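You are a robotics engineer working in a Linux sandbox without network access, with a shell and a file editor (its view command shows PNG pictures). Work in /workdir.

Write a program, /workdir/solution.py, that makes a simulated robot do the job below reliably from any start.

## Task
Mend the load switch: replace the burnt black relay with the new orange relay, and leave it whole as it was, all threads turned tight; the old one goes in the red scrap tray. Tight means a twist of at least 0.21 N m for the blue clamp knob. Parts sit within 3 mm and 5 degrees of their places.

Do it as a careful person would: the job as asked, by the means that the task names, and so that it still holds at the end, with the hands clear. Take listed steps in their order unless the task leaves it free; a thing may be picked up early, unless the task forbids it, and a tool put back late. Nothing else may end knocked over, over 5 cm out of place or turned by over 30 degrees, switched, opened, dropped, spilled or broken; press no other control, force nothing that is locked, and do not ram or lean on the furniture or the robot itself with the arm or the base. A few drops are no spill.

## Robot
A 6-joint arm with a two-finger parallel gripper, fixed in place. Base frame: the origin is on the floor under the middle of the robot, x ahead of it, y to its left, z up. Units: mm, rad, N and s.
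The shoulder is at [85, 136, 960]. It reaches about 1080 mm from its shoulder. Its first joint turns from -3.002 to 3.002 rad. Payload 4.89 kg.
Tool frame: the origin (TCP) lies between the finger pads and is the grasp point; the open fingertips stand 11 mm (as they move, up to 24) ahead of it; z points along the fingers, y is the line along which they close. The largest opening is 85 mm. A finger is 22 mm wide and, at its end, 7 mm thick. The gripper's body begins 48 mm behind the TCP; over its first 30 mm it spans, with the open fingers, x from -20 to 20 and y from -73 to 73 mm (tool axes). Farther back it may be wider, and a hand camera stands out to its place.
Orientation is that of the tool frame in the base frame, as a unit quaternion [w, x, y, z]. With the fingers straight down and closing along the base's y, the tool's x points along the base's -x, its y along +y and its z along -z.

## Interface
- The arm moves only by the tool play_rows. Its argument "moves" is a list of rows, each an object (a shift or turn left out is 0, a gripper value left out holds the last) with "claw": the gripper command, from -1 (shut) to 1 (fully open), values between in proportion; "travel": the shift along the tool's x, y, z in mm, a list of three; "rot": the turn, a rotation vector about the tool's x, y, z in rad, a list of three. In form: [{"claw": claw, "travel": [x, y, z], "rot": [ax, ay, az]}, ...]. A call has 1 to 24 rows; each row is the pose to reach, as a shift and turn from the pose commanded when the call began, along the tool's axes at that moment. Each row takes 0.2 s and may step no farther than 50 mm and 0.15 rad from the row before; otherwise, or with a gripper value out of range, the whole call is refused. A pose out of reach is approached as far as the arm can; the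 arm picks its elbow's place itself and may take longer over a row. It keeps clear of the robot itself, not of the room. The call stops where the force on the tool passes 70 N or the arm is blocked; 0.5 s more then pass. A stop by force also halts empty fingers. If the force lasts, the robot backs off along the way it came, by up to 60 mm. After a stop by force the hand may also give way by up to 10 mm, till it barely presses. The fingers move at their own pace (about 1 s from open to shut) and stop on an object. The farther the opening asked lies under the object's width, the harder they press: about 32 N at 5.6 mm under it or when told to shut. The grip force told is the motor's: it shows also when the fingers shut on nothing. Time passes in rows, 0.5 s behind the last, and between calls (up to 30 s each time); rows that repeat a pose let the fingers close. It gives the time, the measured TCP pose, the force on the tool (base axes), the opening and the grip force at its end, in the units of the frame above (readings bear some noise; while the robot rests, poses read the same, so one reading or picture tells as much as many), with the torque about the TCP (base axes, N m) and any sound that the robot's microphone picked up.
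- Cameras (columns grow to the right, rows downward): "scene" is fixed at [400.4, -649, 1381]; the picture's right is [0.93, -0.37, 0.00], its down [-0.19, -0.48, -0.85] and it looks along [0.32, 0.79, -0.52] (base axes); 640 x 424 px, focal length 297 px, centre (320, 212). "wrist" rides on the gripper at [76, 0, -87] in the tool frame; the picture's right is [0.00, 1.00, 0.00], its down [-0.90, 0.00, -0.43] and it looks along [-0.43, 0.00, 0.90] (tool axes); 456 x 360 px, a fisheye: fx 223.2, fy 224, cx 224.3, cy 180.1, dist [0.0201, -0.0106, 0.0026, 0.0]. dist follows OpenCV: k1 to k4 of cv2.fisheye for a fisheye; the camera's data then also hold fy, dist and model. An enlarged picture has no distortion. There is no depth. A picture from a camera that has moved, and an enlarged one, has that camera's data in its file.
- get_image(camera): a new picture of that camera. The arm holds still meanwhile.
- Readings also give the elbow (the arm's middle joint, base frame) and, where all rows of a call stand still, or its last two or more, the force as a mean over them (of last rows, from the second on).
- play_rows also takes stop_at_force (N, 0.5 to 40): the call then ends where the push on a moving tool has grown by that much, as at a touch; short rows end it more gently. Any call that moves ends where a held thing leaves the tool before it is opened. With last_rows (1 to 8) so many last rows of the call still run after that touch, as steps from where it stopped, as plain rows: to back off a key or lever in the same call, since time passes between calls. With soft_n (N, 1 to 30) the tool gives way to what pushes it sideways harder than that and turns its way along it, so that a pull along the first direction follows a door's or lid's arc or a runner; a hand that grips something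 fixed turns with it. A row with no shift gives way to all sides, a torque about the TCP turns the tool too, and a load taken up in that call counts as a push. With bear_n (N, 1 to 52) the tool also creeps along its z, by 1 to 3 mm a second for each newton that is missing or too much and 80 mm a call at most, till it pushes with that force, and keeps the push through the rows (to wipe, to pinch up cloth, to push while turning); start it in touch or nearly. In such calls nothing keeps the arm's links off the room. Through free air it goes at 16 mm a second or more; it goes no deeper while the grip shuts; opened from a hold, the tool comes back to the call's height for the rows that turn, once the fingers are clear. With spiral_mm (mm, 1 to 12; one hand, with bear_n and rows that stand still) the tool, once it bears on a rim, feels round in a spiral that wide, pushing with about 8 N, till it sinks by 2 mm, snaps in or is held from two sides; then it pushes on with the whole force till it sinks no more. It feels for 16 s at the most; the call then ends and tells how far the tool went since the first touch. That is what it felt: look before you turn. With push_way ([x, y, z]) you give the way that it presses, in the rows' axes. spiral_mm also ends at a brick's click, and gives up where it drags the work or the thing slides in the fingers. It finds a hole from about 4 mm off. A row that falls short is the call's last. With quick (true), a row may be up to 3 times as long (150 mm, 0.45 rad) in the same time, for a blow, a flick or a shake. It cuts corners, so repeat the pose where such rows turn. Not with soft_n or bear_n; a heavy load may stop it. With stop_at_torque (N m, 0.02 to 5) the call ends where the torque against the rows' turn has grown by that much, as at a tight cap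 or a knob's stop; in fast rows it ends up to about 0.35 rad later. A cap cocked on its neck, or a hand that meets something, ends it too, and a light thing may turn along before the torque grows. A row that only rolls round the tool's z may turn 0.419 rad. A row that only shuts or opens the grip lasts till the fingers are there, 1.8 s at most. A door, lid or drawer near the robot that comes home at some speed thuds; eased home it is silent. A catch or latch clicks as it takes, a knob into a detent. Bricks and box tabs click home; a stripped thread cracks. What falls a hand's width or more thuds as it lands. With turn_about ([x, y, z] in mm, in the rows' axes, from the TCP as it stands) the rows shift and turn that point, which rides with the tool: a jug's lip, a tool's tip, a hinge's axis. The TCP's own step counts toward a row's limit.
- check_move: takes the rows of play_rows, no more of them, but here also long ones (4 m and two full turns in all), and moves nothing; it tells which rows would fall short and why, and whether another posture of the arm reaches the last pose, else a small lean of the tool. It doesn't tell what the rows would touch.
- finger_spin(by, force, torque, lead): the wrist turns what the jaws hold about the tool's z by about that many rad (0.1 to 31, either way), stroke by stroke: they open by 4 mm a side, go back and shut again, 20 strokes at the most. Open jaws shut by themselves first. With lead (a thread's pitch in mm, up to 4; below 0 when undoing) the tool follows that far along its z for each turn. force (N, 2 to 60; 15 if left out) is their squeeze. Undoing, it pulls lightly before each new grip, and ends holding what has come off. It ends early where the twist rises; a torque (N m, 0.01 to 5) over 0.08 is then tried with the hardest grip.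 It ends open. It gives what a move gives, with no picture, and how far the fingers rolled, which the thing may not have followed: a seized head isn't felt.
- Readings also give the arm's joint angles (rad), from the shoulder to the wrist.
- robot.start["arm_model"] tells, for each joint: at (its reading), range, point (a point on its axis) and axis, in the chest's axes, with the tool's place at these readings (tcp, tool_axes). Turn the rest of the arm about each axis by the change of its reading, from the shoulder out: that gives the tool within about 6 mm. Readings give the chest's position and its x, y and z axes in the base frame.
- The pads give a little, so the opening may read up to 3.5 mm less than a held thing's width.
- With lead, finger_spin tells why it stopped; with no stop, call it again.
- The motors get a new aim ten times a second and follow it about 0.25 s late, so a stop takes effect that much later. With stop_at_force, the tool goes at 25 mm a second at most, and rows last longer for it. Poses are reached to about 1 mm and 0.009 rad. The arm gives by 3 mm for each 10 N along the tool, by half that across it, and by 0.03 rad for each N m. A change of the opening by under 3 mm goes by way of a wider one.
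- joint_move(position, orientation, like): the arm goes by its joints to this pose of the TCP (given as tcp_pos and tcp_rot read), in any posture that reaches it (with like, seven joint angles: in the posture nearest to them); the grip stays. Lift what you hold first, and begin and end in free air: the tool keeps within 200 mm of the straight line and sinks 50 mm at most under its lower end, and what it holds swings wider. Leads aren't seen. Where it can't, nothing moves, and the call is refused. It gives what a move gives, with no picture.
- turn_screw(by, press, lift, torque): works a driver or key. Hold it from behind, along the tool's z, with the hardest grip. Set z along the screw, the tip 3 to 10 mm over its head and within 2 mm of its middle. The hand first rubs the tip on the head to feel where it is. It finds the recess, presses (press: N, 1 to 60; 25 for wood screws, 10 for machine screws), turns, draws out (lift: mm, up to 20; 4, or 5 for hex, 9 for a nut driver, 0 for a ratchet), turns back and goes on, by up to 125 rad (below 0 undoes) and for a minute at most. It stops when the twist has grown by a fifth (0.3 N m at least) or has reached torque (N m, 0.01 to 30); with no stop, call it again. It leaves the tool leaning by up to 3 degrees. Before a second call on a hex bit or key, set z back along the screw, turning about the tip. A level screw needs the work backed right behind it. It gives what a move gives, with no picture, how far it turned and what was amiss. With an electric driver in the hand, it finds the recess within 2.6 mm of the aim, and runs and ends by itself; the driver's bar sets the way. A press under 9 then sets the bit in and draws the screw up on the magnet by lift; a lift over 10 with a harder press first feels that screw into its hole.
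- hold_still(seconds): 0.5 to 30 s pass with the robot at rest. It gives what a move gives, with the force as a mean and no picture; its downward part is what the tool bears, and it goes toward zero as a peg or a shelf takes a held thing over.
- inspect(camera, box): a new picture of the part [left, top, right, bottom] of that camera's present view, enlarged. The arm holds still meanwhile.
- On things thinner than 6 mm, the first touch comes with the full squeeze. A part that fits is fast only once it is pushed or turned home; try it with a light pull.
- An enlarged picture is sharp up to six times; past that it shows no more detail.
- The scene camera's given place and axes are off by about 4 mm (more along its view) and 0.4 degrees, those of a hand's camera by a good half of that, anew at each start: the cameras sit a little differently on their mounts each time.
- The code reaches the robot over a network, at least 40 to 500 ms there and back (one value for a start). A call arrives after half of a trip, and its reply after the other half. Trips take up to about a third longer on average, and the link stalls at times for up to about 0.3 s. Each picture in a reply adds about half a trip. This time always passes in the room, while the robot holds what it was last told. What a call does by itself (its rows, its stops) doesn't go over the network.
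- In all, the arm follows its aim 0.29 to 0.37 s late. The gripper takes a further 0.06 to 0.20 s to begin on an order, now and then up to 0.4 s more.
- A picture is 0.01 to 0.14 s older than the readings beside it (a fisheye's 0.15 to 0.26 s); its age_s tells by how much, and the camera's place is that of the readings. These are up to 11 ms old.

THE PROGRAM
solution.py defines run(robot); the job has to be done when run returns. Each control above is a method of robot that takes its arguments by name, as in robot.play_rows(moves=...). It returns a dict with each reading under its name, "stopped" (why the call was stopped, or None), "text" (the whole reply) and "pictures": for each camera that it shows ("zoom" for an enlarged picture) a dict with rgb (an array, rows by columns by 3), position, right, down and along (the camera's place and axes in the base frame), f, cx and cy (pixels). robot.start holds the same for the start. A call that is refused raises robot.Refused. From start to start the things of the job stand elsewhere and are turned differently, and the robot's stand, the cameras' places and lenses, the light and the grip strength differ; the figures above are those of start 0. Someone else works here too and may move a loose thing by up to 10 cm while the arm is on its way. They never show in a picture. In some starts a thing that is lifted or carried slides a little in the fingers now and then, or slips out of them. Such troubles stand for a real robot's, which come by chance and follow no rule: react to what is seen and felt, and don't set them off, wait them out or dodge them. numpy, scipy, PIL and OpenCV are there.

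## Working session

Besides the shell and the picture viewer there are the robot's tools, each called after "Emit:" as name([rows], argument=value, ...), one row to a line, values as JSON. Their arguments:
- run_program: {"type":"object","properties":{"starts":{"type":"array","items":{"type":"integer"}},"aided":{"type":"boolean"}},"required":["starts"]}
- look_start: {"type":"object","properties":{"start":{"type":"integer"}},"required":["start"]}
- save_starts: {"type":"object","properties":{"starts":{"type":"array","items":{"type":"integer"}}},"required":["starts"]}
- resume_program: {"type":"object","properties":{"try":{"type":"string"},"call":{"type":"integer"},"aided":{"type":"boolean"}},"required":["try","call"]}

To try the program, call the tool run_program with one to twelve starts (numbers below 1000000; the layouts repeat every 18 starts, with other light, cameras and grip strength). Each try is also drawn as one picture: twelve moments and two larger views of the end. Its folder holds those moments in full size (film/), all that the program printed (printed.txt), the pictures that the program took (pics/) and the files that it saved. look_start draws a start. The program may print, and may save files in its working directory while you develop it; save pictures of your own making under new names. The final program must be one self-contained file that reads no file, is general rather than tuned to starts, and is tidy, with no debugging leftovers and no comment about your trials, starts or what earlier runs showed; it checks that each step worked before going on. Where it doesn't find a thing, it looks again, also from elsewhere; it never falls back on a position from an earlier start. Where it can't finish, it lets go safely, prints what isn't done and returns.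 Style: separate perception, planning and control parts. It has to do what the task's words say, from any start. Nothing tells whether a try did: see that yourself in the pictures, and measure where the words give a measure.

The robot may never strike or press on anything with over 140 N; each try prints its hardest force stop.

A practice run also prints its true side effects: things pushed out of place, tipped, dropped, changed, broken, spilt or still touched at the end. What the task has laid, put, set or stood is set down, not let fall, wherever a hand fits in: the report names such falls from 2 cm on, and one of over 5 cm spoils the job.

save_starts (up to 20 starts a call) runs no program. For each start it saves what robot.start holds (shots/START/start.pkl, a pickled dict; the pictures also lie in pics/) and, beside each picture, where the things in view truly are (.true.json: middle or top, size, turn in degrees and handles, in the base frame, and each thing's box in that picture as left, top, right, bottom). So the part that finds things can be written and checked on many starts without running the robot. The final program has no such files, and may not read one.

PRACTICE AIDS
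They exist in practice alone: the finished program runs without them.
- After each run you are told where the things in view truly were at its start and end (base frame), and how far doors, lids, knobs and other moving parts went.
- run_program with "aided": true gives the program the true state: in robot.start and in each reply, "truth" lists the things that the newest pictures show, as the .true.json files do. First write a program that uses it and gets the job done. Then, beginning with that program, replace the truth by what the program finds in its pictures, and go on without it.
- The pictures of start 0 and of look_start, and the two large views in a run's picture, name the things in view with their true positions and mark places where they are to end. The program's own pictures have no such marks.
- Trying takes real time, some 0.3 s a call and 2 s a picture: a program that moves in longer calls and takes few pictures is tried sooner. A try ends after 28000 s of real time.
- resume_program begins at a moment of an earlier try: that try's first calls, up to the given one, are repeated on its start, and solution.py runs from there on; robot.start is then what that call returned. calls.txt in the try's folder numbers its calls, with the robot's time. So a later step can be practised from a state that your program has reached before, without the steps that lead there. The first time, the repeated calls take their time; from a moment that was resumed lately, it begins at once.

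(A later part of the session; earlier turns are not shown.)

```bash
cd /workdir && wc -l src/*.py && cat src/1_head.py src/2_perception.py
```

```text
  184 src/1_head.py
  380 src/2_perception.py
  176 src/2b_parts.py
  225 src/3_planning.py
  167 src/4_control.py
  439 src/5_job.py
 1571 total
"""Replace the burnt relay of the load switch and put the switch together again.

Lengths are in mm and angles in rad. A pose is a 4x4 matrix in the base frame unless it
says otherwise. A part's origin is its middle. The switch's origin lies on the bench under
its stud, with x along the clamp bar and y toward the terminal blocks.
"""
from dataclasses import dataclass, field
from itertools import chain

import cv2
import numpy as np
from scipy.optimize import least_squares
from scipy.spatial.transform import Rotation


class Trouble(Exception):
    """A step did not work out."""


class Dropped(Trouble):
    """The held part has left the fingers."""


# ======================================================================================
# Geometry
# ======================================================================================

def frame(point=(0, 0, 0), turn=(0, 0, 0)):
    pose = np.eye(4)
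    pose[:3, :3] = Rotation.from_rotvec(turn).as_matrix()
    pose[:3, 3] = point
    return pose


def level(point, yaw=0.0):
    return frame(point, (0, 0, yaw))


def pointing_down(point, yaw):
    """Tool pose with the fingers straight down and the camera on the side of yaw."""
    return level(point, yaw) @ frame(turn=(np.pi, 0, 0))


def place(pose, points):
    return np.asarray(points, float) @ pose[:3, :3].T + pose[:3, 3]


def spot(pose):
    return pose[:3, 3].copy()


def yaw_of(pose):
    return np.arctan2(pose[1, 0], pose[0, 0])


def turn_of(pose):
    return Rotation.from_matrix(pose[:3, :3]).as_rotvec()


def raised(pose, rise):
    return frame((0, 0, rise)) @ pose


def at_height(pose, z):
    return raised(pose, z - pose[2, 3])


def swung(pose, centre, turn):
    """The pose turned about a point, by a rotation vector in base axes."""
    return frame(centre, turn) @ frame(-np.asarray(centre)) @ pose


def inverse(pose):
    return np.linalg.inv(pose)


def length(vectors):
    return np.linalg.norm(vectors, axis=-1)


def wrap(angle):
    return (angle + np.pi) % (2 * np.pi) - np.pi


def circle(count):
    angles = np.arange(count) * 2 * np.pi / count
    return np.stack([np.cos(angles), np.sin(angles), np.zeros(count)], 1)


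def box_corners(size):
    signs = [(x, y, z) for x in (-1, 1) for y in (-1, 1) for z in (-1, 1)]
    return np.array(signs) * np.asarray(size) / 2


# ======================================================================================
# The things of the job
# ======================================================================================

@dataclass(frozen=True)
class Part:
    name: str
    size: tuple
    colour: str = None
    foot: float = 0.0
    bevel: float = 0.0
    is_round: bool = False

    @property
    def height(self):
        return self.size[2]

    @property
    def hull(self):
        if not self.is_round:
            return box_corners(self.size)
        rim = circle(32) * self.size[0] / 2
        return np.vstack([rim + (0, 0, side * self.height / 2) for side in (-1, 1)])

    @property
    def coloured_hull(self):
        """The hull as it looks: with its bevels and without its dark or narrow foot."""
        corners = self.hull
        if self.bevel:
            corners = np.vstack([corners - np.sign(corners) * (1 - axis) * self.bevel
                                 for axis in np.eye(3)])
        return np.maximum(corners, (-np.inf, -np.inf, self.foot - self.height / 2))


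KNOB = Part('knob', (30, 30, 17), 'blue', foot=4.5, is_round=True)
BAR = Part('clamp bar', (174, 18, 10))
NEW_RELAY = Part('new relay', (21, 27, 35), 'orange', foot=6.2, bevel=0.65)
BURNT_RELAY = Part('burnt relay', (21, 27, 35), 'burnt')

BENCH_HEIGHT = 800
HOUSING = (180, 104, 34)
SOCKETS = (-56, -23, 23, 56)
BAR_SEAT, KNOB_SEAT, THREAD_START, STUD_TOP = 69, 79, 85, 91
THREAD_PITCH, THREAD_LENGTH = 1.0, THREAD_START - KNOB_SEAT
BAR_HOLES, HOLE_RADIUS = (-80, 0, 80), 3.75
KNOB_BORE = 3.45
SCREW_RADIUS = 2.2
TERMINAL_SCREWS = np.array([(x, 38, 43.2) for x in SOCKETS])
CORNER_SCREWS = np.array([(x, y, 34.5) for x in (-82, 82) for y in (-44, 44)])
SCREWS = np.vstack([TERMINAL_SCREWS, CORNER_SCREWS])
TRAY_FLOOR = 4
CAMERA_MOUNT = np.array([76.0, 0.0, -87.0])


@dataclass
class Switch:
    """Where the switch is, which socket is to be mended and which parts are on."""
    pose: np.ndarray
    socket: float = None
    knob_lift: float = 0.0
    mounted: set = field(default_factory=lambda: {KNOB, BAR, BURNT_RELAY})

    @property
    def bench(self):
        return self.pose[2, 3]

    def point(self, x=0.0, y=0.0, z=0.0):
        return place(self.pose, (x, y, z))

    def seat(self, part, lift=0.0):
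        """The part's pose on the switch, or that much above it."""
        x, z = {KNOB: (0, KNOB_SEAT), BAR: (0, BAR_SEAT)}.get(part, (self.socket, HOUSING[2]))
        return self.pose @ frame((x, 0, z + lift + part.height / 2))

    def relays(self):
        """The poses of the relays in their sockets."""
        filled = self.mounted & {BURNT_RELAY, NEW_RELAY}
        return [self.pose @ frame((x, 0, HOUSING[2] + NEW_RELAY.height / 2))
                for x in SOCKETS if filled or x != self.socket]

    def blocks(self):
        """The switch as boxes, each a pose and a size."""
        frame_parts = [(0, 0, HOUSING), (0, 0, (7, 7, STUD_TOP))]
        frame_parts += [(x, 0, (7, 7, THREAD_START)) for x in BAR_HOLES[::2]]
        frame_parts += [(x, y, (16, 13, z)) for x, y, z in TERMINAL_SCREWS]
        return ([(self.pose @ frame((x, y, size[2] / 2)), size) for x, y, size in frame_parts]
                + [(pose, NEW_RELAY.size) for pose in self.relays()]
                + [(self.seat(part), part.size) for part in self.mounted & {KNOB, BAR}])


# ======================================================================================
# Perception
# ======================================================================================

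# Hue, its tolerance (degrees) and least saturation, each in shade and in glare.
COLOURS = {
    'blue': ((218, 215), (22, 22), (0.45, 0.3)),
    'green': ((128, 128), (35, 35), (0.28, 0.2)),
    'red': ((357, 359), (13, 13), (0.45, 0.3)),
    'orange': ((29, 36), (15, 22), (0.55, 0.1)),
}


def white_balance(rgb):
    """Channel gains that make the greys of a wide picture neutral."""
    pixels = rgb.reshape(-1, 3).astype(float)
    mean = pixels.mean(1)
    greys = pixels[(mean > 40) & (mean < 220) & (np.ptp(pixels, axis=1) < 0.35 * mean)]
    if len(greys) < 100:
        return np.ones(3)
    return 1 / np.median(greys / greys.mean(1, keepdims=True), 0)


class View:
    """A white-balanced picture and the camera that took it."""

    def __init__(self, picture, gains, tool=None, offset=(0, 0, 0)):
        rgb = picture['rgb'].astype(np.float32)
        unclipped = np.clip((255 - rgb.max(2, keepdims=True)) / 40, 0, 1)
        self.rgb = (rgb * (1 + (gains - 1) * unclipped)).astype(np.float32)
        self.size = np.array(rgb.shape[1::-1])
        self.focal = np.array([picture['f'], picture.get('fy', picture['f'])], float)
        self.centre = np.array([picture['cx'], picture['cy']], float)
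        self.dist = picture['dist'] if picture.get('model') == 'fisheye' else None
        self.tool = tool
        self.given = frame(np.asarray(picture['position']) - offset)
        self.given[:3, :3] = np.stack([picture[axis] for axis in ('right', 'down', 'along')], 1)
        self.camera = self.given
        self.masks = {}

    def remount(self, error):
        """Allow for the hand camera's mounting error, a shift and a turn in tool axes."""
        axes = self.tool[:3, :3]
        turned = swung(self.given, spot(self.given), axes @ error[3:])
        self.camera = frame(axes @ error[:3]) @ turned
        return self

    def _distort(self, angle):
        return angle * (1 + sum(k * angle ** (2 * i + 2) for i, k in enumerate(self.dist)))

    def project(self, points):
        local = (np.asarray(points, float) - self.camera[:3, 3]) @ self.camera[:3, :3]
        flat, depth = local[..., :2], local[..., 2:]
        if self.dist is None:
            return self.centre + self.focal * flat / np.maximum(depth, 1e-3)
        radius = np.maximum(length(flat)[..., None], 1e-9)
        angle = np.minimum(np.arctan2(radius, depth), 1.6)
        return self.centre + self.focal * flat / radius * self._distort(angle)

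    def on_level(self, pixels, z):
        """Where the pixels' rays meet the height z."""
        flat = (np.asarray(pixels, float) - self.centre) / self.focal
        depth = np.ones_like(flat[..., :1])
        if self.dist is not None:
            angle = radius = np.maximum(length(flat)[..., None], 1e-9)
            for _ in range(4):
                angle = angle + radius - self._distort(angle)
            flat, depth = flat / radius * np.sin(angle), np.cos(angle)
        rays = np.concatenate([flat, depth], -1) @ self.camera[:3, :3].T
        origin = spot(self.camera)
        return origin + rays * (z - origin[2]) / np.minimum(rays[..., 2:], -1e-3)

    def shows(self, pixels, margin=0):
        return np.all((pixels >= margin) & (pixels <= self.size - 1 - margin), -1)

    def mask(self, colour):
        if colour not in self.masks:
            smooth = cv2.GaussianBlur(self.rgb, (0, 0), 0.7)
            h, s, v = cv2.split(cv2.cvtColor(smooth, cv2.COLOR_RGB2HSV))
            hue, tolerance, saturation = (np.interp(v, (150, 235), ends) for ends in COLOURS[colour])
            fits = (abs((h - hue + 180) % 360 - 180) < tolerance) & (s > saturation) & (s * v > 22)
            self.masks[colour] = fits.astype(np.float32)
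        return self.masks[colour]

    def share(self, colour, points):
        """The share of the points that are seen in this colour."""
        pixels = self.project(points).reshape(1, -1, 2)
        return float((sample(self.mask(colour), pixels) * self.shows(pixels)).mean())

    def outline(self, pose, hull):
        """The outline of a convex body in the picture."""
        return cv2.convexHull(self.project(place(pose, hull)).astype(np.float32))[:, 0]

    def blobs(self, colour, least=6, without=()):
        """Convex outlines, in pixels, of the patches of this colour outside the given outlines."""
        mask = self.mask(colour).astype(np.uint8)
        for outline in without:
            cv2.fillConvexPoly(mask, np.rint(outline).astype(np.int32), 0)
        contours, _ = cv2.findContours(mask, cv2.RETR_EXTERNAL, cv2.CHAIN_APPROX_SIMPLE)
        hulls = [cv2.convexHull(contour)[:, 0].astype(np.float32) for contour in contours]
        return [hull for hull in hulls if cv2.contourArea(hull) >= least]


def sample(image, pixels):
    return cv2.remap(image, pixels.astype(np.float32), None, cv2.INTER_LINEAR,
                     borderMode=cv2.BORDER_REPLICATE)


def plane_grid(pose, span, scale):
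    """Points on the pose's xy plane out to span, scale of them per mm."""
    half = int(span * scale)
    x, y = np.meshgrid(*[np.arange(-half, half + 1) / scale] * 2)
    return place(pose, np.stack([x, y, np.zeros_like(x)], -1))


def middle(polygon):
    moments = cv2.moments(polygon)
    return np.array([moments['m10'], moments['m01']]) / max(moments['m00'], 1e-9)


def summit(values):
    """Offset of a parabola's top from the middle one of three values."""
    left, centre, right = values
    return np.clip(0.5 * (left - right) / np.minimum(left - 2 * centre + right, -1e-9), -1, 1)


# ---- Flat outlines -------------------------------------------------------------------

def ring(radius, count=48):
    """Points and normals of a circle."""
    return circle(count) * radius, circle(count)


def rectangle(size, spacing):
    """Points and normals of a rectangle."""
    half, pieces = np.array([size[0], size[1], 0]) / 2, []
    for axis in (0, 1):
        for side in (-1, 1):
            normal, run = side * np.eye(3)[axis], np.eye(3)[1 - axis]
            steps = np.arange(1 - half[1 - axis], half[1 - axis] - 0.9, spacing)
            pieces.append((normal * half + steps[:, None] * run, np.tile(normal, (len(steps), 1))))
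    return joined(pieces)


def joined(outlines):
    return tuple(np.vstack(column) for column in zip(*outlines))


def bar_outline():
    """Points and normals of the bar's top face and its holes, about that face's middle."""
    points, normals = ring(HOLE_RADIUS, 32)
    return joined([rectangle(BAR.size, 1.0)] + [(points + (x, 0, 0), normals) for x in BAR_HOLES])


def edge_field(view, grid):
    """Edge directions over a grid of points as doubled angles, alike for weak and strong edges."""
    pixels = view.project(grid)
    image = cv2.GaussianBlur(np.sqrt(sample(view.rgb, pixels) + 4), (0, 0), 1.2)
    gradient = (cv2.Sobel(image, -1, 1, 0) + 1j * cv2.Sobel(image, -1, 0, 1)) / 8
    doubled = (gradient ** 2).sum(-1) * view.shows(pixels)
    doubled /= abs(doubled) + 0.02
    return np.dstack([doubled.real, doubled.imag]).astype(np.float32)


def match_outline(view, pose, outline, span, scale, turns=(0.0,)):
    """Slide and turn a flat outline over the pose's plane. Gives a score up to 1 and the pose."""
    points, normals = outline
    half = int(length(points).max() * scale) + 7
    edges = edge_field(view, plane_grid(pose, span + half / scale, scale))
    best = (0.0, pose)
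    for turn in turns:
        cells = place(level((0, 0, 0), turn), points)[:, :2] * scale + half
        doubled = 2 * (np.arctan2(normals[:, 1], normals[:, 0]) + turn)
        template = np.zeros((2 * half + 1, 2 * half + 1, 2), np.float32)
        np.add.at(template, tuple(np.rint(cells).astype(int).T[::-1]),
                  np.stack([np.cos(doubled), np.sin(doubled)], 1) / len(points))
        scores = cv2.matchTemplate(edges, cv2.GaussianBlur(template, (0, 0), 1.3), cv2.TM_CCORR)
        row, column = np.add(np.unravel_index(scores[1:-1, 1:-1].argmax(),
                                              np.subtract(scores.shape, 2)), 1)
        if scores[row, column] > best[0]:
            cell = np.array([column + summit(scores[row, column - 1:column + 2]),
                             row + summit(scores[row - 1:row + 2, column])])
            shift = (cell - (len(scores) - 1) / 2) / scale
            best = (float(scores[row, column]), pose @ level((*shift, 0), turn))
    return best


# ---- Fitting poses to edges ----------------------------------------------------------

def solve_pose(start, axes, spread, misfit):
    """The pose near start with the least robust misfit; spread is the prior in the given axes."""
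    def moved(step):
        step = step * spread
        return frame(axes @ step[:3]) @ swung(start, spot(start), axes @ step[3:])

    def residuals(step):
        errors = misfit(moved(step))
        return np.concatenate([np.sign(errors) * np.sqrt(np.log1p(errors ** 2)), step])

    return moved(least_squares(residuals, np.zeros(6), max_nfev=25).x)


def silhouette(view, pose, hull, spacing=5):
    """Points of a convex body on its outline in the picture, and the outline's normals."""
    pixels = view.project(place(pose, hull))
    order = cv2.convexHull(pixels.astype(np.float32), returnPoints=False).ravel()
    points, normals = [], []
    for a, b in zip(order, np.roll(order, -1)):
        run = pixels[b] - pixels[a]
        count = int(np.clip(length(run) / spacing, 1, 80))
        normal = np.array([run[1], -run[0]]) / max(length(run), 1e-9)
        points.append(hull[a] + (np.arange(count)[:, None] + 0.5) / count * (hull[b] - hull[a]))
        normals.append(np.tile(normal * np.sign(normal @ (pixels[a] - pixels.mean(0))), (count, 1)))
    return np.vstack(points), np.vstack(normals)


def top_edges(view, pose, part):
    """Points and normals of the edges of the part's top that do not lie on its silhouette."""
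    if part is BAR:
        return bar_outline()
    points, normals = (ring(part.size[0] / 2 - 0.3, 64) if part.is_round
                       else rectangle(np.subtract(part.size, part.bevel), 1.0))
    sight = place(inverse(pose), spot(view.camera)) - points
    sight /= length(sight)[:, None]
    creased = ((sight * normals).sum(1) > 0.25) & (sight[:, 2] > 0.3)
    edges = [(points[creased], normals[creased])]
    return joined(edges + [ring(KNOB_BORE, 24)] * bool(part.is_round and sight[0, 2] > 0.5))


def visible_edges(view, pose, part):
    """Points on the edges by which the part is fitted, and their normals in the picture."""
    points, normals = top_edges(view, pose, part)
    points = points + (0, 0, (part.height - part.bevel) / 2)
    run = (view.project(place(pose, points + np.cross(normals, (0, 0, 0.1))))
           - view.project(place(pose, points)))
    top = (points, run[:, ::-1] * (1, -1) / np.maximum(length(run), 1e-9)[:, None])
    return top if part is BAR else joined([top, silhouette(view, pose, part.coloured_hull)])


def find_edges(view, pixels, normals, reach, colour):
    """The best edge along each normal: its pixel, and whether there is one."""
    offsets = np.arange(-reach - 1, reach + 1.1, 0.5)
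    lines = pixels[:, None] + offsets[:, None] * normals[:, None]
    across = normals[:, None]
    smooth = cv2.GaussianBlur(view.rgb, (0, 0), 1.0)
    step = length(sample(smooth, lines + 0.75 * across) - sample(smooth, lines - 0.75 * across))
    merit = np.sqrt(step) * np.exp(-0.7 * (offsets / reach) ** 2) * view.shows(lines, 2)
    merit[:, 1:-1] *= (step[:, 1:-1] >= np.maximum(step[:, :-2], step[:, 2:])) & (step[:, 1:-1] > 5)
    if colour:
        merit *= sample(view.mask(colour), lines - 4 * across)
        merit *= 1 - 0.6 * sample(view.mask(colour), lines + 4 * across)
    rows, best = np.arange(len(pixels)), merit[:, 1:-1].argmax(1) + 1
    shift = offsets[best] + 0.5 * summit([step[rows, best + i] for i in (-1, 0, 1)])
    return pixels + shift[:, None] * normals, merit[rows, best] > 0.5


def fit_part(view, part, guess, axes, spread, reaches=(16, 8, 4, 3), start=None, hidden=None):
    """Fit the part's edges to the picture. Gives the share of edges found and the pose."""
    pose, support = guess if start is None else start, 0.0
    for reach in reaches:
        points, normals = visible_edges(view, pose, part)
        if hidden:
            shown = ~hidden(place(pose, points))
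            points, normals = points[shown], normals[shown]
        edges, found = find_edges(view, view.project(place(pose, points)), normals, reach,
                                  part.colour)
        if found.sum() < 10:
            return 0.0, guess

        def misfit(trial):
            errors = ((view.project(place(trial, points)) - edges) * normals).sum(1)
            return errors[found] / max(reach / 3, 1)

        pose = solve_pose(guess, axes, spread, misfit)
        support = (abs(misfit(pose)) < 1.5).sum() / len(points)
    return support, pose


# ---- The switch ----------------------------------------------------------------------

def switch_hints(view):
    """Places in a far picture where something knob-like stands among orange, likeliest first."""
    hints = []
    for blob in view.blobs('blue', 2):
        rim = view.on_level(blob, BENCH_HEIGHT + THREAD_START)
        centre = rim.mean(0)
        if length(rim - centre).max() < 60 and length(centre[:2]) < 1150:
            around = plane_grid(level(centre - (0, 0, 30)), 65, 0.5)
            orange = view.share('orange', around)
            if orange > 0.01:
                hints.append((min(orange, 0.1) + view.share('red', plane_grid(
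                    at_height(level(centre), BENCH_HEIGHT), 300, 0.1)), centre))
    return [centre for _, centre in sorted(hints, key=lambda hint: -hint[0])]


def socket_colours(view, switch):
    """For each socket, how much of a relay's top there looks orange beside the bar."""
    strips = np.array([(x, y, BAR_SEAT - 1) for x in range(-7, 8, 2) for y in (-11.5, 11.5)])
    return np.array([view.share('orange', place(switch, strips + (x, 0, 0))) for x in SOCKETS])


def spot_switch(view, bench):
    """Rough pose of the switch from its row of green terminals, or None."""
    greens = [view.on_level(middle(blob), bench + TERMINAL_SCREWS[0, 2])
              for blob in sorted(view.blobs('green'), key=cv2.contourArea)[-20:]]
    tops = (TERMINAL_SCREWS[:, None] + circle(8) * 4).reshape(-1, 3)
    knob = circle(8) * 9 + (0, 0, KNOB_SEAT + KNOB.height)
    best, least = None, 1.0
    for first in greens:
        for second in greens:
            for i, j in zip(*np.triu_indices(len(SOCKETS), 1)):
                run = second - first
                if abs(length(run) - (SOCKETS[j] - SOCKETS[i])) > 4:
                    continue
                pose = (level((first + second) / 2, np.arctan2(run[1], run[0]))
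                        @ frame(-TERMINAL_SCREWS[[i, j]].mean(0)))
                green = view.share('green', place(pose, tops))
                others = socket_colours(view, pose).mean() + view.share('blue', place(pose, knob))
                score = green + min(others, 1.0) + 0.001 * length(run)
                if green > 0.45 and score > least:
                    best, least = pose, score
    return best


def find_screws(view, switch, span):
    """The switch's screws that are seen: their places on the switch, and their pixels."""
    points, pixels = [], []
    for screw in SCREWS:
        guess = switch @ frame(screw)
        if view.shows(view.project(spot(guess)), 8):
            score, found = match_outline(view, guess, ring(SCREW_RADIUS, 96), span, 8)
            if score > 0.42:
                points.append(screw)
                pixels.append(view.project(spot(found)))
    return np.reshape(points, (-1, 3)), np.reshape(pixels, (-1, 2))


def fit_switch(view, guess):
    """The switch's pose on the bench from the screws near their guessed places, or None."""
    points, pixels = find_screws(view, guess, 6)
    if len(points) < 3:
        return None

    def misfit(pose):
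        return (view.project(place(pose, points)) - pixels).ravel() / 0.7

    pose = solve_pose(guess, np.eye(3), np.array([20, 20, 0.01, 1e-5, 1e-5, 0.2]), misfit)
    good = length(misfit(pose).reshape(-1, 2)) < 2.5
    if good.sum() < max(3, 0.6 * len(points)):
        return None
    return pose


def calibrate(views, guess):
    """The switch's pose and the hand camera's mounting error from views from several sides."""
    rough = [spot_switch(view, guess[2, 3]) for view in views]
    sightings = [find_screws(view, guess if pose is None else pose, 7)
                 for view, pose in zip(views, rough)]
    if sum(len(points) >= 4 for points, _ in sightings) < 3:
        raise Trouble('too few of the switch\'s screws are seen')
    spread = np.array([20, 20, 2, 0.2, 2, 2, 2, 0.004, 0.004, 0.004])

    def unpack(step):
        values = step * spread
        return guess @ level(values[:3], values[3]), values[4:]

    def misfit(step):
        pose, error = unpack(step)
        return np.concatenate([(view.remount(error).project(place(pose, points)) - pixels).ravel()
                               for view, (points, pixels) in zip(views, sightings)]) / 0.3

    step = np.zeros(len(spread))
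    for loss in ('soft_l1', 'cauchy'):
        step = least_squares(lambda step: np.concatenate([misfit(step), step]), step,
                             loss=loss, f_scale=2).x
    if np.percentile(abs(misfit(step)), 75) > 3:
        raise Trouble('the views of the switch do not agree')
    return unpack(step)
```

```bash
cd /workdir && cat src/2b_parts.py
```

```text
# ---- Loose parts ---------------------------------------------------------------------

RESTING_SPREAD = np.array([30, 30, 2, 1e-5, 1e-5, 0.5])
HELD_SPREAD = np.array([4, 0.7, 2, 0.004, 0.05, 0.006])


def resting_turns(part):
    """The ways in which the part can rest on a level surface, upright first."""
    turns = [(0, 0, 0), (np.pi / 2, 0, 0)]
    if not part.is_round:
        turns += [(0, np.pi / 2, 0)] + [(np.pi, 0, 0)] * (part.foot > 0)
    return [frame(turn=turn) for turn in turns]


def underside(part, pose):
    return place(pose, part.hull)[:, 2].min()


def is_upright(pose):
    return pose[2, 2] > 0.97


def overlap(view, part, pose, blob):
    """Shared area over joint area of the part's outline and a blob."""
    outline = view.outline(pose, part.coloured_hull)
    shared, _ = cv2.intersectConvexConvex(outline, blob)
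    return shared / max(cv2.contourArea(outline) + cv2.contourArea(blob) - shared, 1e-9)


def resting_guesses(view, part, blob, floor):
    """For each way to rest on the floor, the overlap and the pose that best explain a blob."""
    guesses, centre = [], middle(blob)
    for rest in resting_turns(part):
        z = floor - underside(part, rest)
        point, trials = view.on_level(centre, z), []
        for yaw in np.arange(0, np.pi if abs(rest[2, 2]) > 0.5 else 2 * np.pi, np.pi / 15):
            shown = middle(view.outline(level(point, yaw) @ rest, part.coloured_hull))
            pose = level(2 * point - view.on_level(shown, z), yaw) @ rest
            trials.append((overlap(view, part, pose, blob), pose))
        guesses.append(max(trials, key=lambda trial: trial[0]))
    return guesses


def floors(view, pixel, switch):
    """The heights of the bench or the switch's parts on which a thing seen there may rest."""
    heights, on_bench = set(), True
    for pose, size in switch.blocks():
        top = pose[2, 3] + size[2] / 2
        if np.all(abs(place(inverse(pose), view.on_level(pixel, top + 12)))[:2]
                  < np.array(size[:2]) / 2 + 6):
            heights.add(round(top))
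        on_bench &= np.any(abs(place(inverse(pose), view.on_level(pixel, switch.bench + 12)))
                           > np.array(size) / 2)
    return [switch.bench + TRAY_FLOOR / 4] * bool(on_bench) + sorted(heights)


def candidates(view, part, switch):
    """Blobs that may be the loose part, each with the height of what it would rest on."""
    relays = [view.outline(pose, NEW_RELAY.hull * 1.12) for pose in switch.relays()]
    for blob in view.blobs(part.colour, 25, relays if part is NEW_RELAY else ()):
        for floor in floors(view, middle(blob), switch):
            rim = view.on_level(blob, floor + 12).astype(np.float32)
            if (250 < cv2.contourArea(rim[:, :2].copy()) < 3200
                    and length(rim[0] - switch.point()) < 550):
                yield blob, floor


def spot_part(view, part, switch):
    """Rough poses of what may be the loose part in a wide picture, likeliest first."""
    guesses = [max(resting_guesses(view, part, blob, floor), key=lambda guess: guess[0])
               for blob, floor in candidates(view, part, switch)]
    guesses = [(score * view.share(part.colour, place(pose, part.hull * 0.6)), pose)
               for score, pose in guesses]
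    return [pose for score, pose in sorted(guesses, key=lambda guess: -guess[0]) if score > 0.4]


def fit_resting(view, part, switch):
    """The pose of a coloured part that rests somewhere in a close picture, or None."""
    best, least = None, 1.75
    for blob, floor in candidates(view, part, switch):
        for score, guess in resting_guesses(view, part, blob, floor):
            if score > 0.55:
                support, pose = fit_part(view, part, guess, np.eye(3), RESTING_SPREAD)
                merit = (0.5 * support + 2 * overlap(view, part, pose, blob)
                         + 0.05 * is_upright(pose) - 0.04 * abs(pose[2, 3] - guess[2, 3]))
                if merit > least:
                    best, least = pose, merit
    return best


def refit(view, part, pose):
    """The part's exact pose if it still lies about there, else None."""
    if part is BAR:
        return find_bar(view, pose, 8, 0.06)
    support, found = fit_part(view, part, pose, np.eye(3), RESTING_SPREAD)
    return found if support > 0.5 else None


def find_bar(view, guess, span, turn):
    """The pose of a bar that lies flat within span and turn of the guess, or None."""
    to_top = frame((0, 0, BAR.height / 2))
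    turns = np.arange(-turn, turn + 1e-6, 0.02)
    score, top = match_outline(view, guess @ to_top, bar_outline(), span, 1, turns)
    if score < 0.1:
        return None
    support, pose = fit_part(view, BAR, top @ inverse(to_top), np.eye(3), RESTING_SPREAD, (5, 3, 2))
    return pose if support > 0.55 else None


def fit_held(view, part, grip, gap):
    """The held part's pose in the tool frame, sought about the earlier one. None if unclear."""
    def in_pads(points):
        x, y, z = place(inverse(view.tool), points).T
        return (abs(x) < 12) & (abs(y) > gap / 2 - 1) & (z < 25)

    guess, axes = view.tool @ grip, view.tool[:3, :3]
    reaches = (8, 4, 2, 2) if part is BAR else (16, 8, 4, 3)
    best, least = None, 0.5
    for x, z, pitch in ((0, 0, 0), (0, 5, 0), (4, 0, 0), (-4, 0, 0), (0, 0, 0.12), (0, 0, -0.12)):
        start = frame(axes @ (x, 0, z)) @ swung(guess, spot(view.tool), axes[:, 1] * pitch)
        support, pose = fit_part(view, part, guess, axes, HELD_SPREAD, reaches, start, in_pads)
        if support > least:
            best, least = inverse(view.tool) @ pose, support + 0.03
        if support > 0.8:
            break
    return best


# ---- The bench -----------------------------------------------------------------------

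class RoomMap:
    """For points on the bench, the distance to the rim of a free area."""

    SCALE, SPAN = 0.5, 420

    def __init__(self, pose, free):
        self.pose = pose
        self.distance = cv2.distanceTransform(free.astype(np.uint8), cv2.DIST_L2, 5) / self.SCALE

    def __call__(self, points):
        cells = (place(inverse(self.pose), points)[..., :2] + self.SPAN) * self.SCALE
        return sample(self.distance, cells.reshape(1, -1, 2)).reshape(cells.shape[:-1])


def bare_bench(view, switch):
    """Map of the bare bench between the switch's back and the bench's front edge."""
    grid = plane_grid(switch, RoomMap.SPAN, RoomMap.SCALE)
    x, y, _ = np.moveaxis(place(inverse(switch), grid), -1, 0)
    pixels = view.project(grid)
    shade = cv2.GaussianBlur(np.log(sample(view.rgb, pixels) + 30), (0, 0), 0.8)
    slope = np.hypot(cv2.Sobel(shade, -1, 1, 0), cv2.Sobel(shade, -1, 0, 1)).max(2) / 8
    free = (slope < 0.07) & (np.ptp(shade, axis=2) < 0.2) & view.shows(pixels, 3)
    free &= (y < HOUSING[1] / 2) & ((abs(x) > HOUSING[0] / 2) | (y < -HOUSING[1] / 2))
    faint_edges = (slope > 0.025) & (y < -HOUSING[1] / 2 - 25) & (y > -230)
    lines = cv2.HoughLines(faint_edges.astype(np.uint8), 1, np.pi / 720, 120)
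    if lines is not None:
        offset, angle = lines.reshape(-1, 2)[0]
        rows, columns = np.indices(free.shape)
        side = columns * np.cos(angle) + rows * np.sin(angle) - offset
        free &= side * side[len(side) // 2, len(side) // 2] > 0
    return RoomMap(switch, free)


def red_tray(view, switch):
    """Map of the scrap tray's floor, or None."""
    floor = raised(switch, TRAY_FLOOR)
    grid = plane_grid(floor, RoomMap.SPAN, RoomMap.SCALE)
    pixels = view.project(grid)
    red = (sample(view.mask('red'), pixels) > 0.5) & view.shows(pixels)
    contours, _ = cv2.findContours(red.astype(np.uint8), cv2.RETR_EXTERNAL, cv2.CHAIN_APPROX_SIMPLE)
    contours = [c for c in contours if 5000 < cv2.contourArea(c) / RoomMap.SCALE ** 2 < 24000]
    if not contours:
        return None
    rim = cv2.convexHull(max(contours, key=cv2.contourArea))
    return RoomMap(floor, cv2.fillConvexPoly(np.zeros(red.shape, np.uint8), rim, 1))
```

```bash
cd /workdir && cat src/3_planning.py src/4_control.py
```

```text
# ======================================================================================
# Planning
# ======================================================================================

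FINGERTIP, FINGER_WIDTH = 23.5, 22.0
PAD_REACH = 10.0
FINGER_ROOM = 9.0
LEAST_LEAN, MOST_LEAN = -0.61, 0.96


class Reach:
    """The arm's kinematics: which tool poses it reaches, and which way the wrist must roll."""

    MARGIN = np.array([0.05, 0.05, 0.0, 0.2, 0.05, 0.05, 0.05])

    def __init__(self, start):
        model = start['arm_model']
        chest = frame(start['chest position'])
        chest[:3, :3] = np.transpose(start['chest axes'])
        tool = frame(model['tcp'])
        tool[:3, :3] = np.transpose(model['tool_axes'])
        self.home, self.tool = np.array(model['at']), chest @ tool
        self.limits = np.array(model['range'])
        self.points = place(chest, model['point'])
        self.axes = np.array(model['axis']) @ chest[:3, :3].T

    def _forward(self, angles):
        chain, points, axes = np.eye(4), [], []
        for point, axis, angle in zip(self.points, self.axes, angles - self.home):
            points.append(place(chain, point))
            axes.append(chain[:3, :3] @ axis)
            chain = chain @ swung(np.eye(4), point, axis * angle)
        tool = chain @ self.tool
        return tool, np.hstack([np.cross(axes, spot(tool) - points) / 500, axes]).T

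    def bearing(self, point):
        """Direction from the robot's first axis to a point."""
        return np.arctan2(*(point - self.points[0])[1::-1])

    def solve(self, goal):
        """Joint angles for the pose in the arm's present posture, or None."""
        angles = self.home.copy()
        swivel = wrap(self.bearing(spot(goal)) - self.bearing(spot(self.tool)))
        angles[0] += swivel
        angles[-1] += wrap(yaw_of(self.tool) + swivel - yaw_of(goal))
        for _ in range(20):
            tool, jacobian = self._forward(angles)
            error = np.concatenate([(spot(goal) - spot(tool)) / 500, turn_of(goal @ inverse(tool))])
            if length(error) < 1e-3:
                angles[-1] = wrap(angles[-1])
                low, high = self.limits[:, 0] + self.MARGIN, self.limits[:, 1] - self.MARGIN
                return angles if np.all((angles >= low) & (angles <= high)) else None
            step = jacobian.T @ np.linalg.solve(jacobian @ jacobian.T + 1e-4 * np.eye(6), error)
            angles += step / max(1, abs(step).max() / 0.4)
        return None

    def allows(self, *poses):
        return all(self.solve(pose) is not None for pose in poses)

    def leanings(self, pose):
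        """The pose, and then with the fingers leaning outward more and more to gain reach."""
        axis = level((0, 0, 0), self.bearing(spot(pose)))[:3, 1]
        return [swung(pose, spot(pose), -axis * lean) for lean in np.arange(0, 0.61, 0.05)]

    def viewpoint(self, pose):
        """A pose in reach from which the camera sees much the same."""
        inward = -level((0, 0, 0), self.bearing(spot(pose)))[:3, 0]
        for distance in range(0, 400, 20):
            for leaned in self.leanings(frame(inward * distance) @ pose)[:7]:
                for roll in (0, 0.25, -0.25):
                    if self.allows(leaned @ level((0, 0, 0), roll)):
                        return leaned @ level((0, 0, 0), roll)
        raise Trouble('a viewpoint is out of reach')

    def hover(self, pose, load, height):
        """A pose in reach over this one, with the load's points no lower than the height."""
        for leaned in self.leanings(pose):
            lifted = raised(leaned, max(0, height - place(leaned, load)[:, 2].min()))
            if self.allows(lifted):
                return lifted
        raise Trouble('a way over the switch is out of reach')

    def legs(self, start, angles, goal):
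        """Poses on the way to the goal, between which the wrist rolls the way that is free."""
        final = self.solve(goal)
        if final is None:
            raise Trouble('a pose is out of reach')
        relative = inverse(start) @ goal
        roll = np.arctan2(relative[1, 0] - relative[0, 1], relative[0, 0] + relative[1, 1])
        needed = (final[-1] - angles[-1]) - (final[0] - angles[0])
        roll = needed + wrap(roll - needed)
        lean = turn_of(relative @ level((0, 0, 0), -roll))
        count = int(max((abs(roll) + length(lean)) / 2.5, length(spot(relative)) / 700)) + 1
        return [start @ frame(spot(relative) * part, lean * part) @ level((0, 0, 0), roll * part)
                for part in np.arange(1, count + 1) / count]


def hand_points(gap):
    """Points on the fingers, the gripper's body and the camera, in the tool frame."""
    half, edge = gap / 2, FINGER_WIDTH / 2
    profile = [(edge, half + y, z) for y in (0, 4, 8) for z in np.linspace(FINGERTIP, -8, 5)]
    profile += [(14, half + 24, -22), (20, 25, -48), (20, 50, -48), (20, 73, -48), (20, 73, -78),
                (40, 20, -110), (45, 20, -170)]
    hand = [(i * x, j * y, z) for x, y, z in profile for i in np.linspace(-1, 1, 5) for j in (-1, 1)]
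    return np.array(hand + [(x, y, z) for x in (55, 78, 100) for y in (-22, 0, 22)
                            for z in (-65, -95)])


def clearance(points, blocks):
    """Least distance of the points from the blocks."""
    return min((abs(place(inverse(pose), points)) - np.array(size) / 2).max(1).min()
               for pose, size in blocks)


def width_across(part, pose, tool):
    return np.ptp(place(inverse(tool) @ pose, part.hull)[:, 1])


def grasp(part, pose, yaw, lean=0.0, to_turn=False):
    """Tool pose for gripping the part where it lies, the fingertips just off what it rests on.

    A positive lean lifts the camera's side. If the part is to be given a quarter turn, the
    fingertips also keep clear of the face that it will then rest on."""
    def offset(direction, lean, least):
        tips = PAD_REACH * np.cos(lean) + FINGER_WIDTH / 2 * abs(np.sin(lean))
        return direction * max(least, tips + 2 - (part.hull @ pose[:3, :3].T @ direction).max())

    point = spot(pose) + offset(np.array([0, 0, 1]), lean, 2 if to_turn else 6)
    if to_turn:
        point += offset(-np.sign(lean) * level(point, yaw)[:3, 0], np.pi / 2 - abs(lean), 2)
    return pointing_down(point, yaw) @ frame(turn=(0, lean, 0)) @ frame((0, 0, PAD_REACH - FINGERTIP))


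def grasp_options(part, pose):
    """Ways to grip the part on flat sides, each a cost in further handling and a tool pose."""
    up = pose[:3, 2]
    if part.is_round and abs(up[2]) > 0.7:
        headings = [(0, yaw) for yaw in np.arange(0, 2 * np.pi, np.pi / 12)]
    elif part.is_round:
        headings = [(5 * (i % 2 == 1), np.arctan2(up[1], up[0]) + i * np.pi / 2) for i in range(4)]
    else:
        headings = [(cost, np.arctan2(pose[1, axis], pose[0, axis]) + side * np.pi / 2)
                    for axis, cost in ((1, 0), (0, 5), (2, 10)) for side in (-1, 1)
                    if abs(pose[2, axis]) < 0.5 and part.size[axis] < 60]
    toppled = part in (KNOB, NEW_RELAY) and up[2] < 0.7
    shifts = (0, 15, -15, 30, -30, 50, -50) if part is BAR else (0, 5, -5)
    for cost, yaw in headings:
        for lean in (0, 0.2, -0.2, 0.35, -0.35, 0.5, -0.5):
            for shift in shifts:
                yield (cost + 10 * toppled + 5 * bool(lean) + 5 * abs(lean) + 2 * bool(shift),
                       grasp(part, frame(level((0, 0, 0), yaw)[:3, 0] * shift) @ pose, yaw, lean))
        for lean in (LEAST_LEAN, MOST_LEAN) if toppled else ():
            if up[2] < -0.7 or -np.sign(lean) * up[:2] @ (np.cos(yaw), np.sin(yaw)) > 0.7:
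                yield cost, grasp(part, pose, yaw, lean, to_turn=True)


def plan_grasp(part, pose, reach, blocks, liked_yaw):
    """The handiest grasp that is in reach and keeps the hand off the obstacles."""
    options = []
    for cost, tool in grasp_options(part, pose):
        hand = place(tool, hand_points(width_across(part, pose, tool) + FINGER_ROOM))
        room = min(clearance(hand + (0, 0, rise), blocks) for rise in (0, 12))
        if room > 0:
            options.append((cost + abs(wrap(yaw_of(tool) - liked_yaw)) + 20 / (room + 1), tool))
    for _, tool in sorted(options, key=lambda option: option[0]):
        if reach.allows(raised(tool, 35), tool):
            return tool
    raise Trouble(f'the fingers cannot get at the {part.name}')


def is_fit_to_mount(part, grip):
    """Whether the part hangs upright in the fingers, and they close across the switch's bar."""
    up = abs(grip[2, 2]) if part is BAR else -grip[2, 2]
    return up > 0.99 and abs(grip[0, 3]) < 9 and (part.is_round or abs(grip[1, 1]) > 0.9)


def resting_pose(part, grip, yaw):
    """The held part resting on the origin, as nearly upright as the hand can put it."""
    x, y, z = grip[:3, 2]
    leans = wrap(np.arctan2(x, -z) + np.array([0, 1, -1, 2]) * np.pi / 2) * (abs(y) < 0.7)
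    lean = leans[(leans > LEAST_LEAN - 0.15) & (leans < MOST_LEAN + 0.15)][0]
    pose = pointing_down((0, 0, 0), yaw) @ frame(turn=(0, lean, 0)) @ grip
    pose[:3, 3] -= (*pose[:2, 3], underside(part, pose))
    return pose


def plan_parking(part, grip, room, blocks, reach, yaw, liked):
    """A pose on the bare bench for the held part, near the liked point, with room for the hand."""
    points = place(room.pose, [(x, y, 0) for x in range(-240, 241, 8) for y in range(-160, 41, 4)])
    spine = np.linspace(-1, 1, 15)[:, None] * (BAR.size[0] / 2 - 9, 0, 0) * (part is BAR)
    spare = np.min([room(points + shift) for shift in place(level((0, 0, 0), yaw), spine)], 0)
    spare -= part.size[1] / 2
    cost = length((points - liked)[:, :2]) - 8 * np.minimum(spare, 32)
    body = np.vstack([spine + corner for corner in part.hull.clip(-18, 18)])
    hand = place(inverse(grip), hand_points(part.size[1] + 2 * FINGER_ROOM))
    for index in [i for i in np.argsort(cost) if spare[i] > 10][:600]:
        for heading in (yaw, yaw + np.pi):
            pose = frame(points[index]) @ resting_pose(part, grip, heading)
            tool = pose @ inverse(grip)
            if (clearance(place(pose, body), blocks) > 18 and clearance(place(pose, hand), blocks) > 8
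                    and reach.allows(raised(tool, 50), tool)):
                return pose
    raise Trouble(f'there is no free place for the {part.name}')


def plan_scrapping(tray, grip, reach, yaw):
    """A pose for the held burnt relay well inside the tray and in reach."""
    points = plane_grid(tray.pose, RoomMap.SPAN, 0.2).reshape(-1, 3)
    room = tray(points)
    for heading in (yaw, reach.bearing(points[room.argmax()]) + np.pi - 0.5):
        rest = resting_pose(BURNT_RELAY, grip, heading)
        for index in [i for i in np.argsort(-room) if room[i] > 28]:
            tool = frame(points[index]) @ rest @ inverse(grip)
            if reach.allows(raised(tool, 50), tool):
                return tool @ grip
    raise Trouble('the scrap tray is out of reach')


def tool_for(part, target, grip, liked_yaw):
    """Tool pose that brings the held part to its seat, using the part's symmetry."""
    off = wrap(liked_yaw - yaw_of(target @ inverse(grip)))
    turn = off if part.is_round else np.pi * round(off / np.pi)
    return target @ level((0, 0, 0), turn) @ inverse(grip)


# ======================================================================================
# Control
# ======================================================================================

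def tool_pose(reply):
    w, x, y, z = reply['tcp_rot']
    return frame(reply['tcp_pos'], Rotation.from_quat([x, y, z, w]).as_rotvec())


def claw_for(gap):
    return float(np.clip(gap / 42.5 - 1, -1, 1))


class Arm:
    """Moves in base-frame poses. It keeps track of the commanded pose and checks each arrival."""

    MOST_ROWS = 24
    ROLL_ROW = 0.4
    GIVE = 0.45

    def __init__(self, robot):
        self.robot = robot
        self.reach = Reach(robot.start)
        self._read(robot.start)
        self.aim = self.pose

    def _read(self, reply):
        self.reply = reply
        self.pose = tool_pose(reply)
        self.angles = np.array(reply['joint angles'])
        self.gap = reply['finger_gap']
        self.force = np.array(reply['force'])
        self.twist = reply['moment'][2]

    def _play(self, rows, end, **options):
        """Play rows that lead to the pose end. True if a stop that was asked for ended them."""
        try:
            self._read(self.robot.play_rows(moves=rows, **options))
        except self.robot.Refused as refusal:
            raise Trouble(f'a move was refused: {refusal}')
        stopped = self.reply['stopped']
        self.aim = end
        if stopped or 'bear_n' in options or not self.is_at(end, 2.5, 0.02):
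            self.aim = self.pose
        if stopped and 'left the tool' in stopped:
            raise Dropped('the part slipped out of the fingers')
        if stopped and not options:
            raise Trouble(f'the arm was stopped: {stopped}')
        if not stopped and 'bear_n' not in options and not self.is_at(end, 20, 0.1):
            raise Trouble('the arm fell short of its aim')
        return bool(stopped)

    def is_at(self, pose, distance, angle):
        miss = inverse(pose) @ self.pose
        return length(spot(miss)) < distance and length(turn_of(miss)) < angle

    def _line(self, goal, step, rest, gap=None, **options):
        while True:
            way = inverse(self.aim) @ goal
            shift, turn = spot(way), turn_of(way)
            count = int(np.ceil(max(length(shift) / step, length(turn) / 0.14, 1e-6)))
            last = count + rest <= self.MOST_ROWS
            parts = ([*np.arange(1, count + 1) / count] + [1] * rest if last
                     else np.arange(1, min(count, self.MOST_ROWS + 1)) / count)
            rows = [dict(travel=(shift * part).tolist(), rot=(turn * part).tolist())
                    for part in parts]
            if gap is not None:
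                rows[0]['claw'] = claw_for(gap)
            if self._play(rows, self.aim @ frame(shift * parts[-1], turn * parts[-1]), **options):
                return True
            if last:
                return False

    def move(self, goal, step=35, rest=2, gap=None):
        """Go straight to the pose through free air."""
        legs = self.reach.legs(self.aim, self.angles, goal)
        for leg in legs:
            self._line(leg, step, rest if leg is legs[-1] else 0, gap)
        if not self.is_at(goal, 4, 0.03):
            self._line(goal, 10, 2)
        if not self.is_at(goal, 4, 0.03):
            raise Trouble('the arm fell short of its aim')

    def settle(self, goal, tolerance=0.7):
        """Trim the pose sideways until the readings agree with the goal."""
        for _ in range(2):
            if self.is_at(at_height(goal, self.pose[2, 3]), tolerance, 0.008):
                break
            self.aim = frame((spot(self.pose) - spot(self.aim)) * 0.7) @ self.aim
            self._line(goal, 5, 2)

    def orbit(self, centre, angle, sink):
        """Turn clockwise about the upright axis through the centre, sinking meanwhile."""
        count = int(abs(angle) / 2.5) + 1
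        for _ in range(count):
            poses = [inverse(self.aim) @ raised(swung(self.aim, centre, (0, 0, -angle * part)),
                                                -sink * part)
                     for part in np.linspace(0, 1 / count, 19)[1:]]
            self._play([dict(travel=spot(pose).tolist(), rot=turn_of(pose).tolist())
                        for pose in poses], self.aim @ poses[-1])

    def feel(self, goal, step, force=4):
        """Go slowly toward the pose. True if something was touched on the way."""
        return self._line(goal, step, 0, stop_at_force=force)

    def bear(self, force, spiral=None):
        """Push straight down with this force, feeling round for a hole if a spiral is given."""
        options = dict(bear_n=force, push_way=(-self.aim[2, :3]).tolist())
        if spiral:
            options['spiral_mm'] = spiral
        self._play([dict(travel=[0, 0, 0])] * 6, self.aim, **options)
        self._line(raised(self.aim, max(self.force[2], 0) * self.GIVE), 10, 1)
        self.aim = self.pose

    def open(self, gap):
        self._play([dict(claw=claw_for(gap))], self.aim)

    def shut(self):
        """Shut the fingers and give the width of what is between them."""
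        self._play([dict(claw=-1), dict(claw=-1)], self.aim)
        return self.gap

    def roll_room(self, way):
        """How far the wrist can still roll that way (+1 is clockwise from above)."""
        return max(way * (self.reach.limits[-1, int(way > 0)] - self.angles[-1]) - 0.2, 0.0)

    def roll(self, angle, advance=0.0, **options):
        """Roll about the tool's z while advancing along it. True if a stop ended it."""
        count = int(np.ceil(max(abs(angle) / self.ROLL_ROW, 1e-6)))
        rows = [dict(travel=[0, 0, advance * part], rot=[0, 0, angle * part])
                for part in np.arange(1, count + 1) / count]
        return self._play(rows + rows[-1:] * (count > 1), self.aim @ level((0, 0, advance), angle),
                          **options)


class Eye:
    """The hand camera, with its place tied to the arm's own readings."""

    def __init__(self, robot, arm):
        self.robot, self.arm = robot, arm
        picture = robot.start['pictures']['wrist']
        self.gains = white_balance(picture['rgb'])
        self.first = View(picture, self.gains, arm.pose)
        self.offsets = [picture['position'] - place(arm.pose, CAMERA_MOUNT)]
        self.mount_error = np.zeros(6)

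    def _view(self, reply):
        picture = next(iter(reply['pictures'].values()))
        tool = self.arm.pose
        self.offsets.append(picture['position'] - place(tool, CAMERA_MOUNT))
        offset = np.median(self.offsets, 0)
        tool = frame(self.offsets[-1] - offset) @ tool
        return View(picture, self.gains, tool, offset).remount(self.mount_error)

    def wide(self):
        return self._view(self.robot.get_image(camera='wrist'))

    def zoom(self, points, margin=8):
        """An enlarged picture of the points."""
        pixels = self.first.project(place(self.first.tool @ inverse(self.arm.pose), points))
        low, high = pixels.min(0), pixels.max(0)
        half = np.minimum(max((high - low).max() / 2 + margin, 38), self.first.size / 2)
        centre = np.clip((low + high) / 2, half, self.first.size - half)
        box = [int(value) for value in (*(centre - half), *(centre + half))]
        return self._view(self.robot.inspect(camera='wrist', box=box))
```

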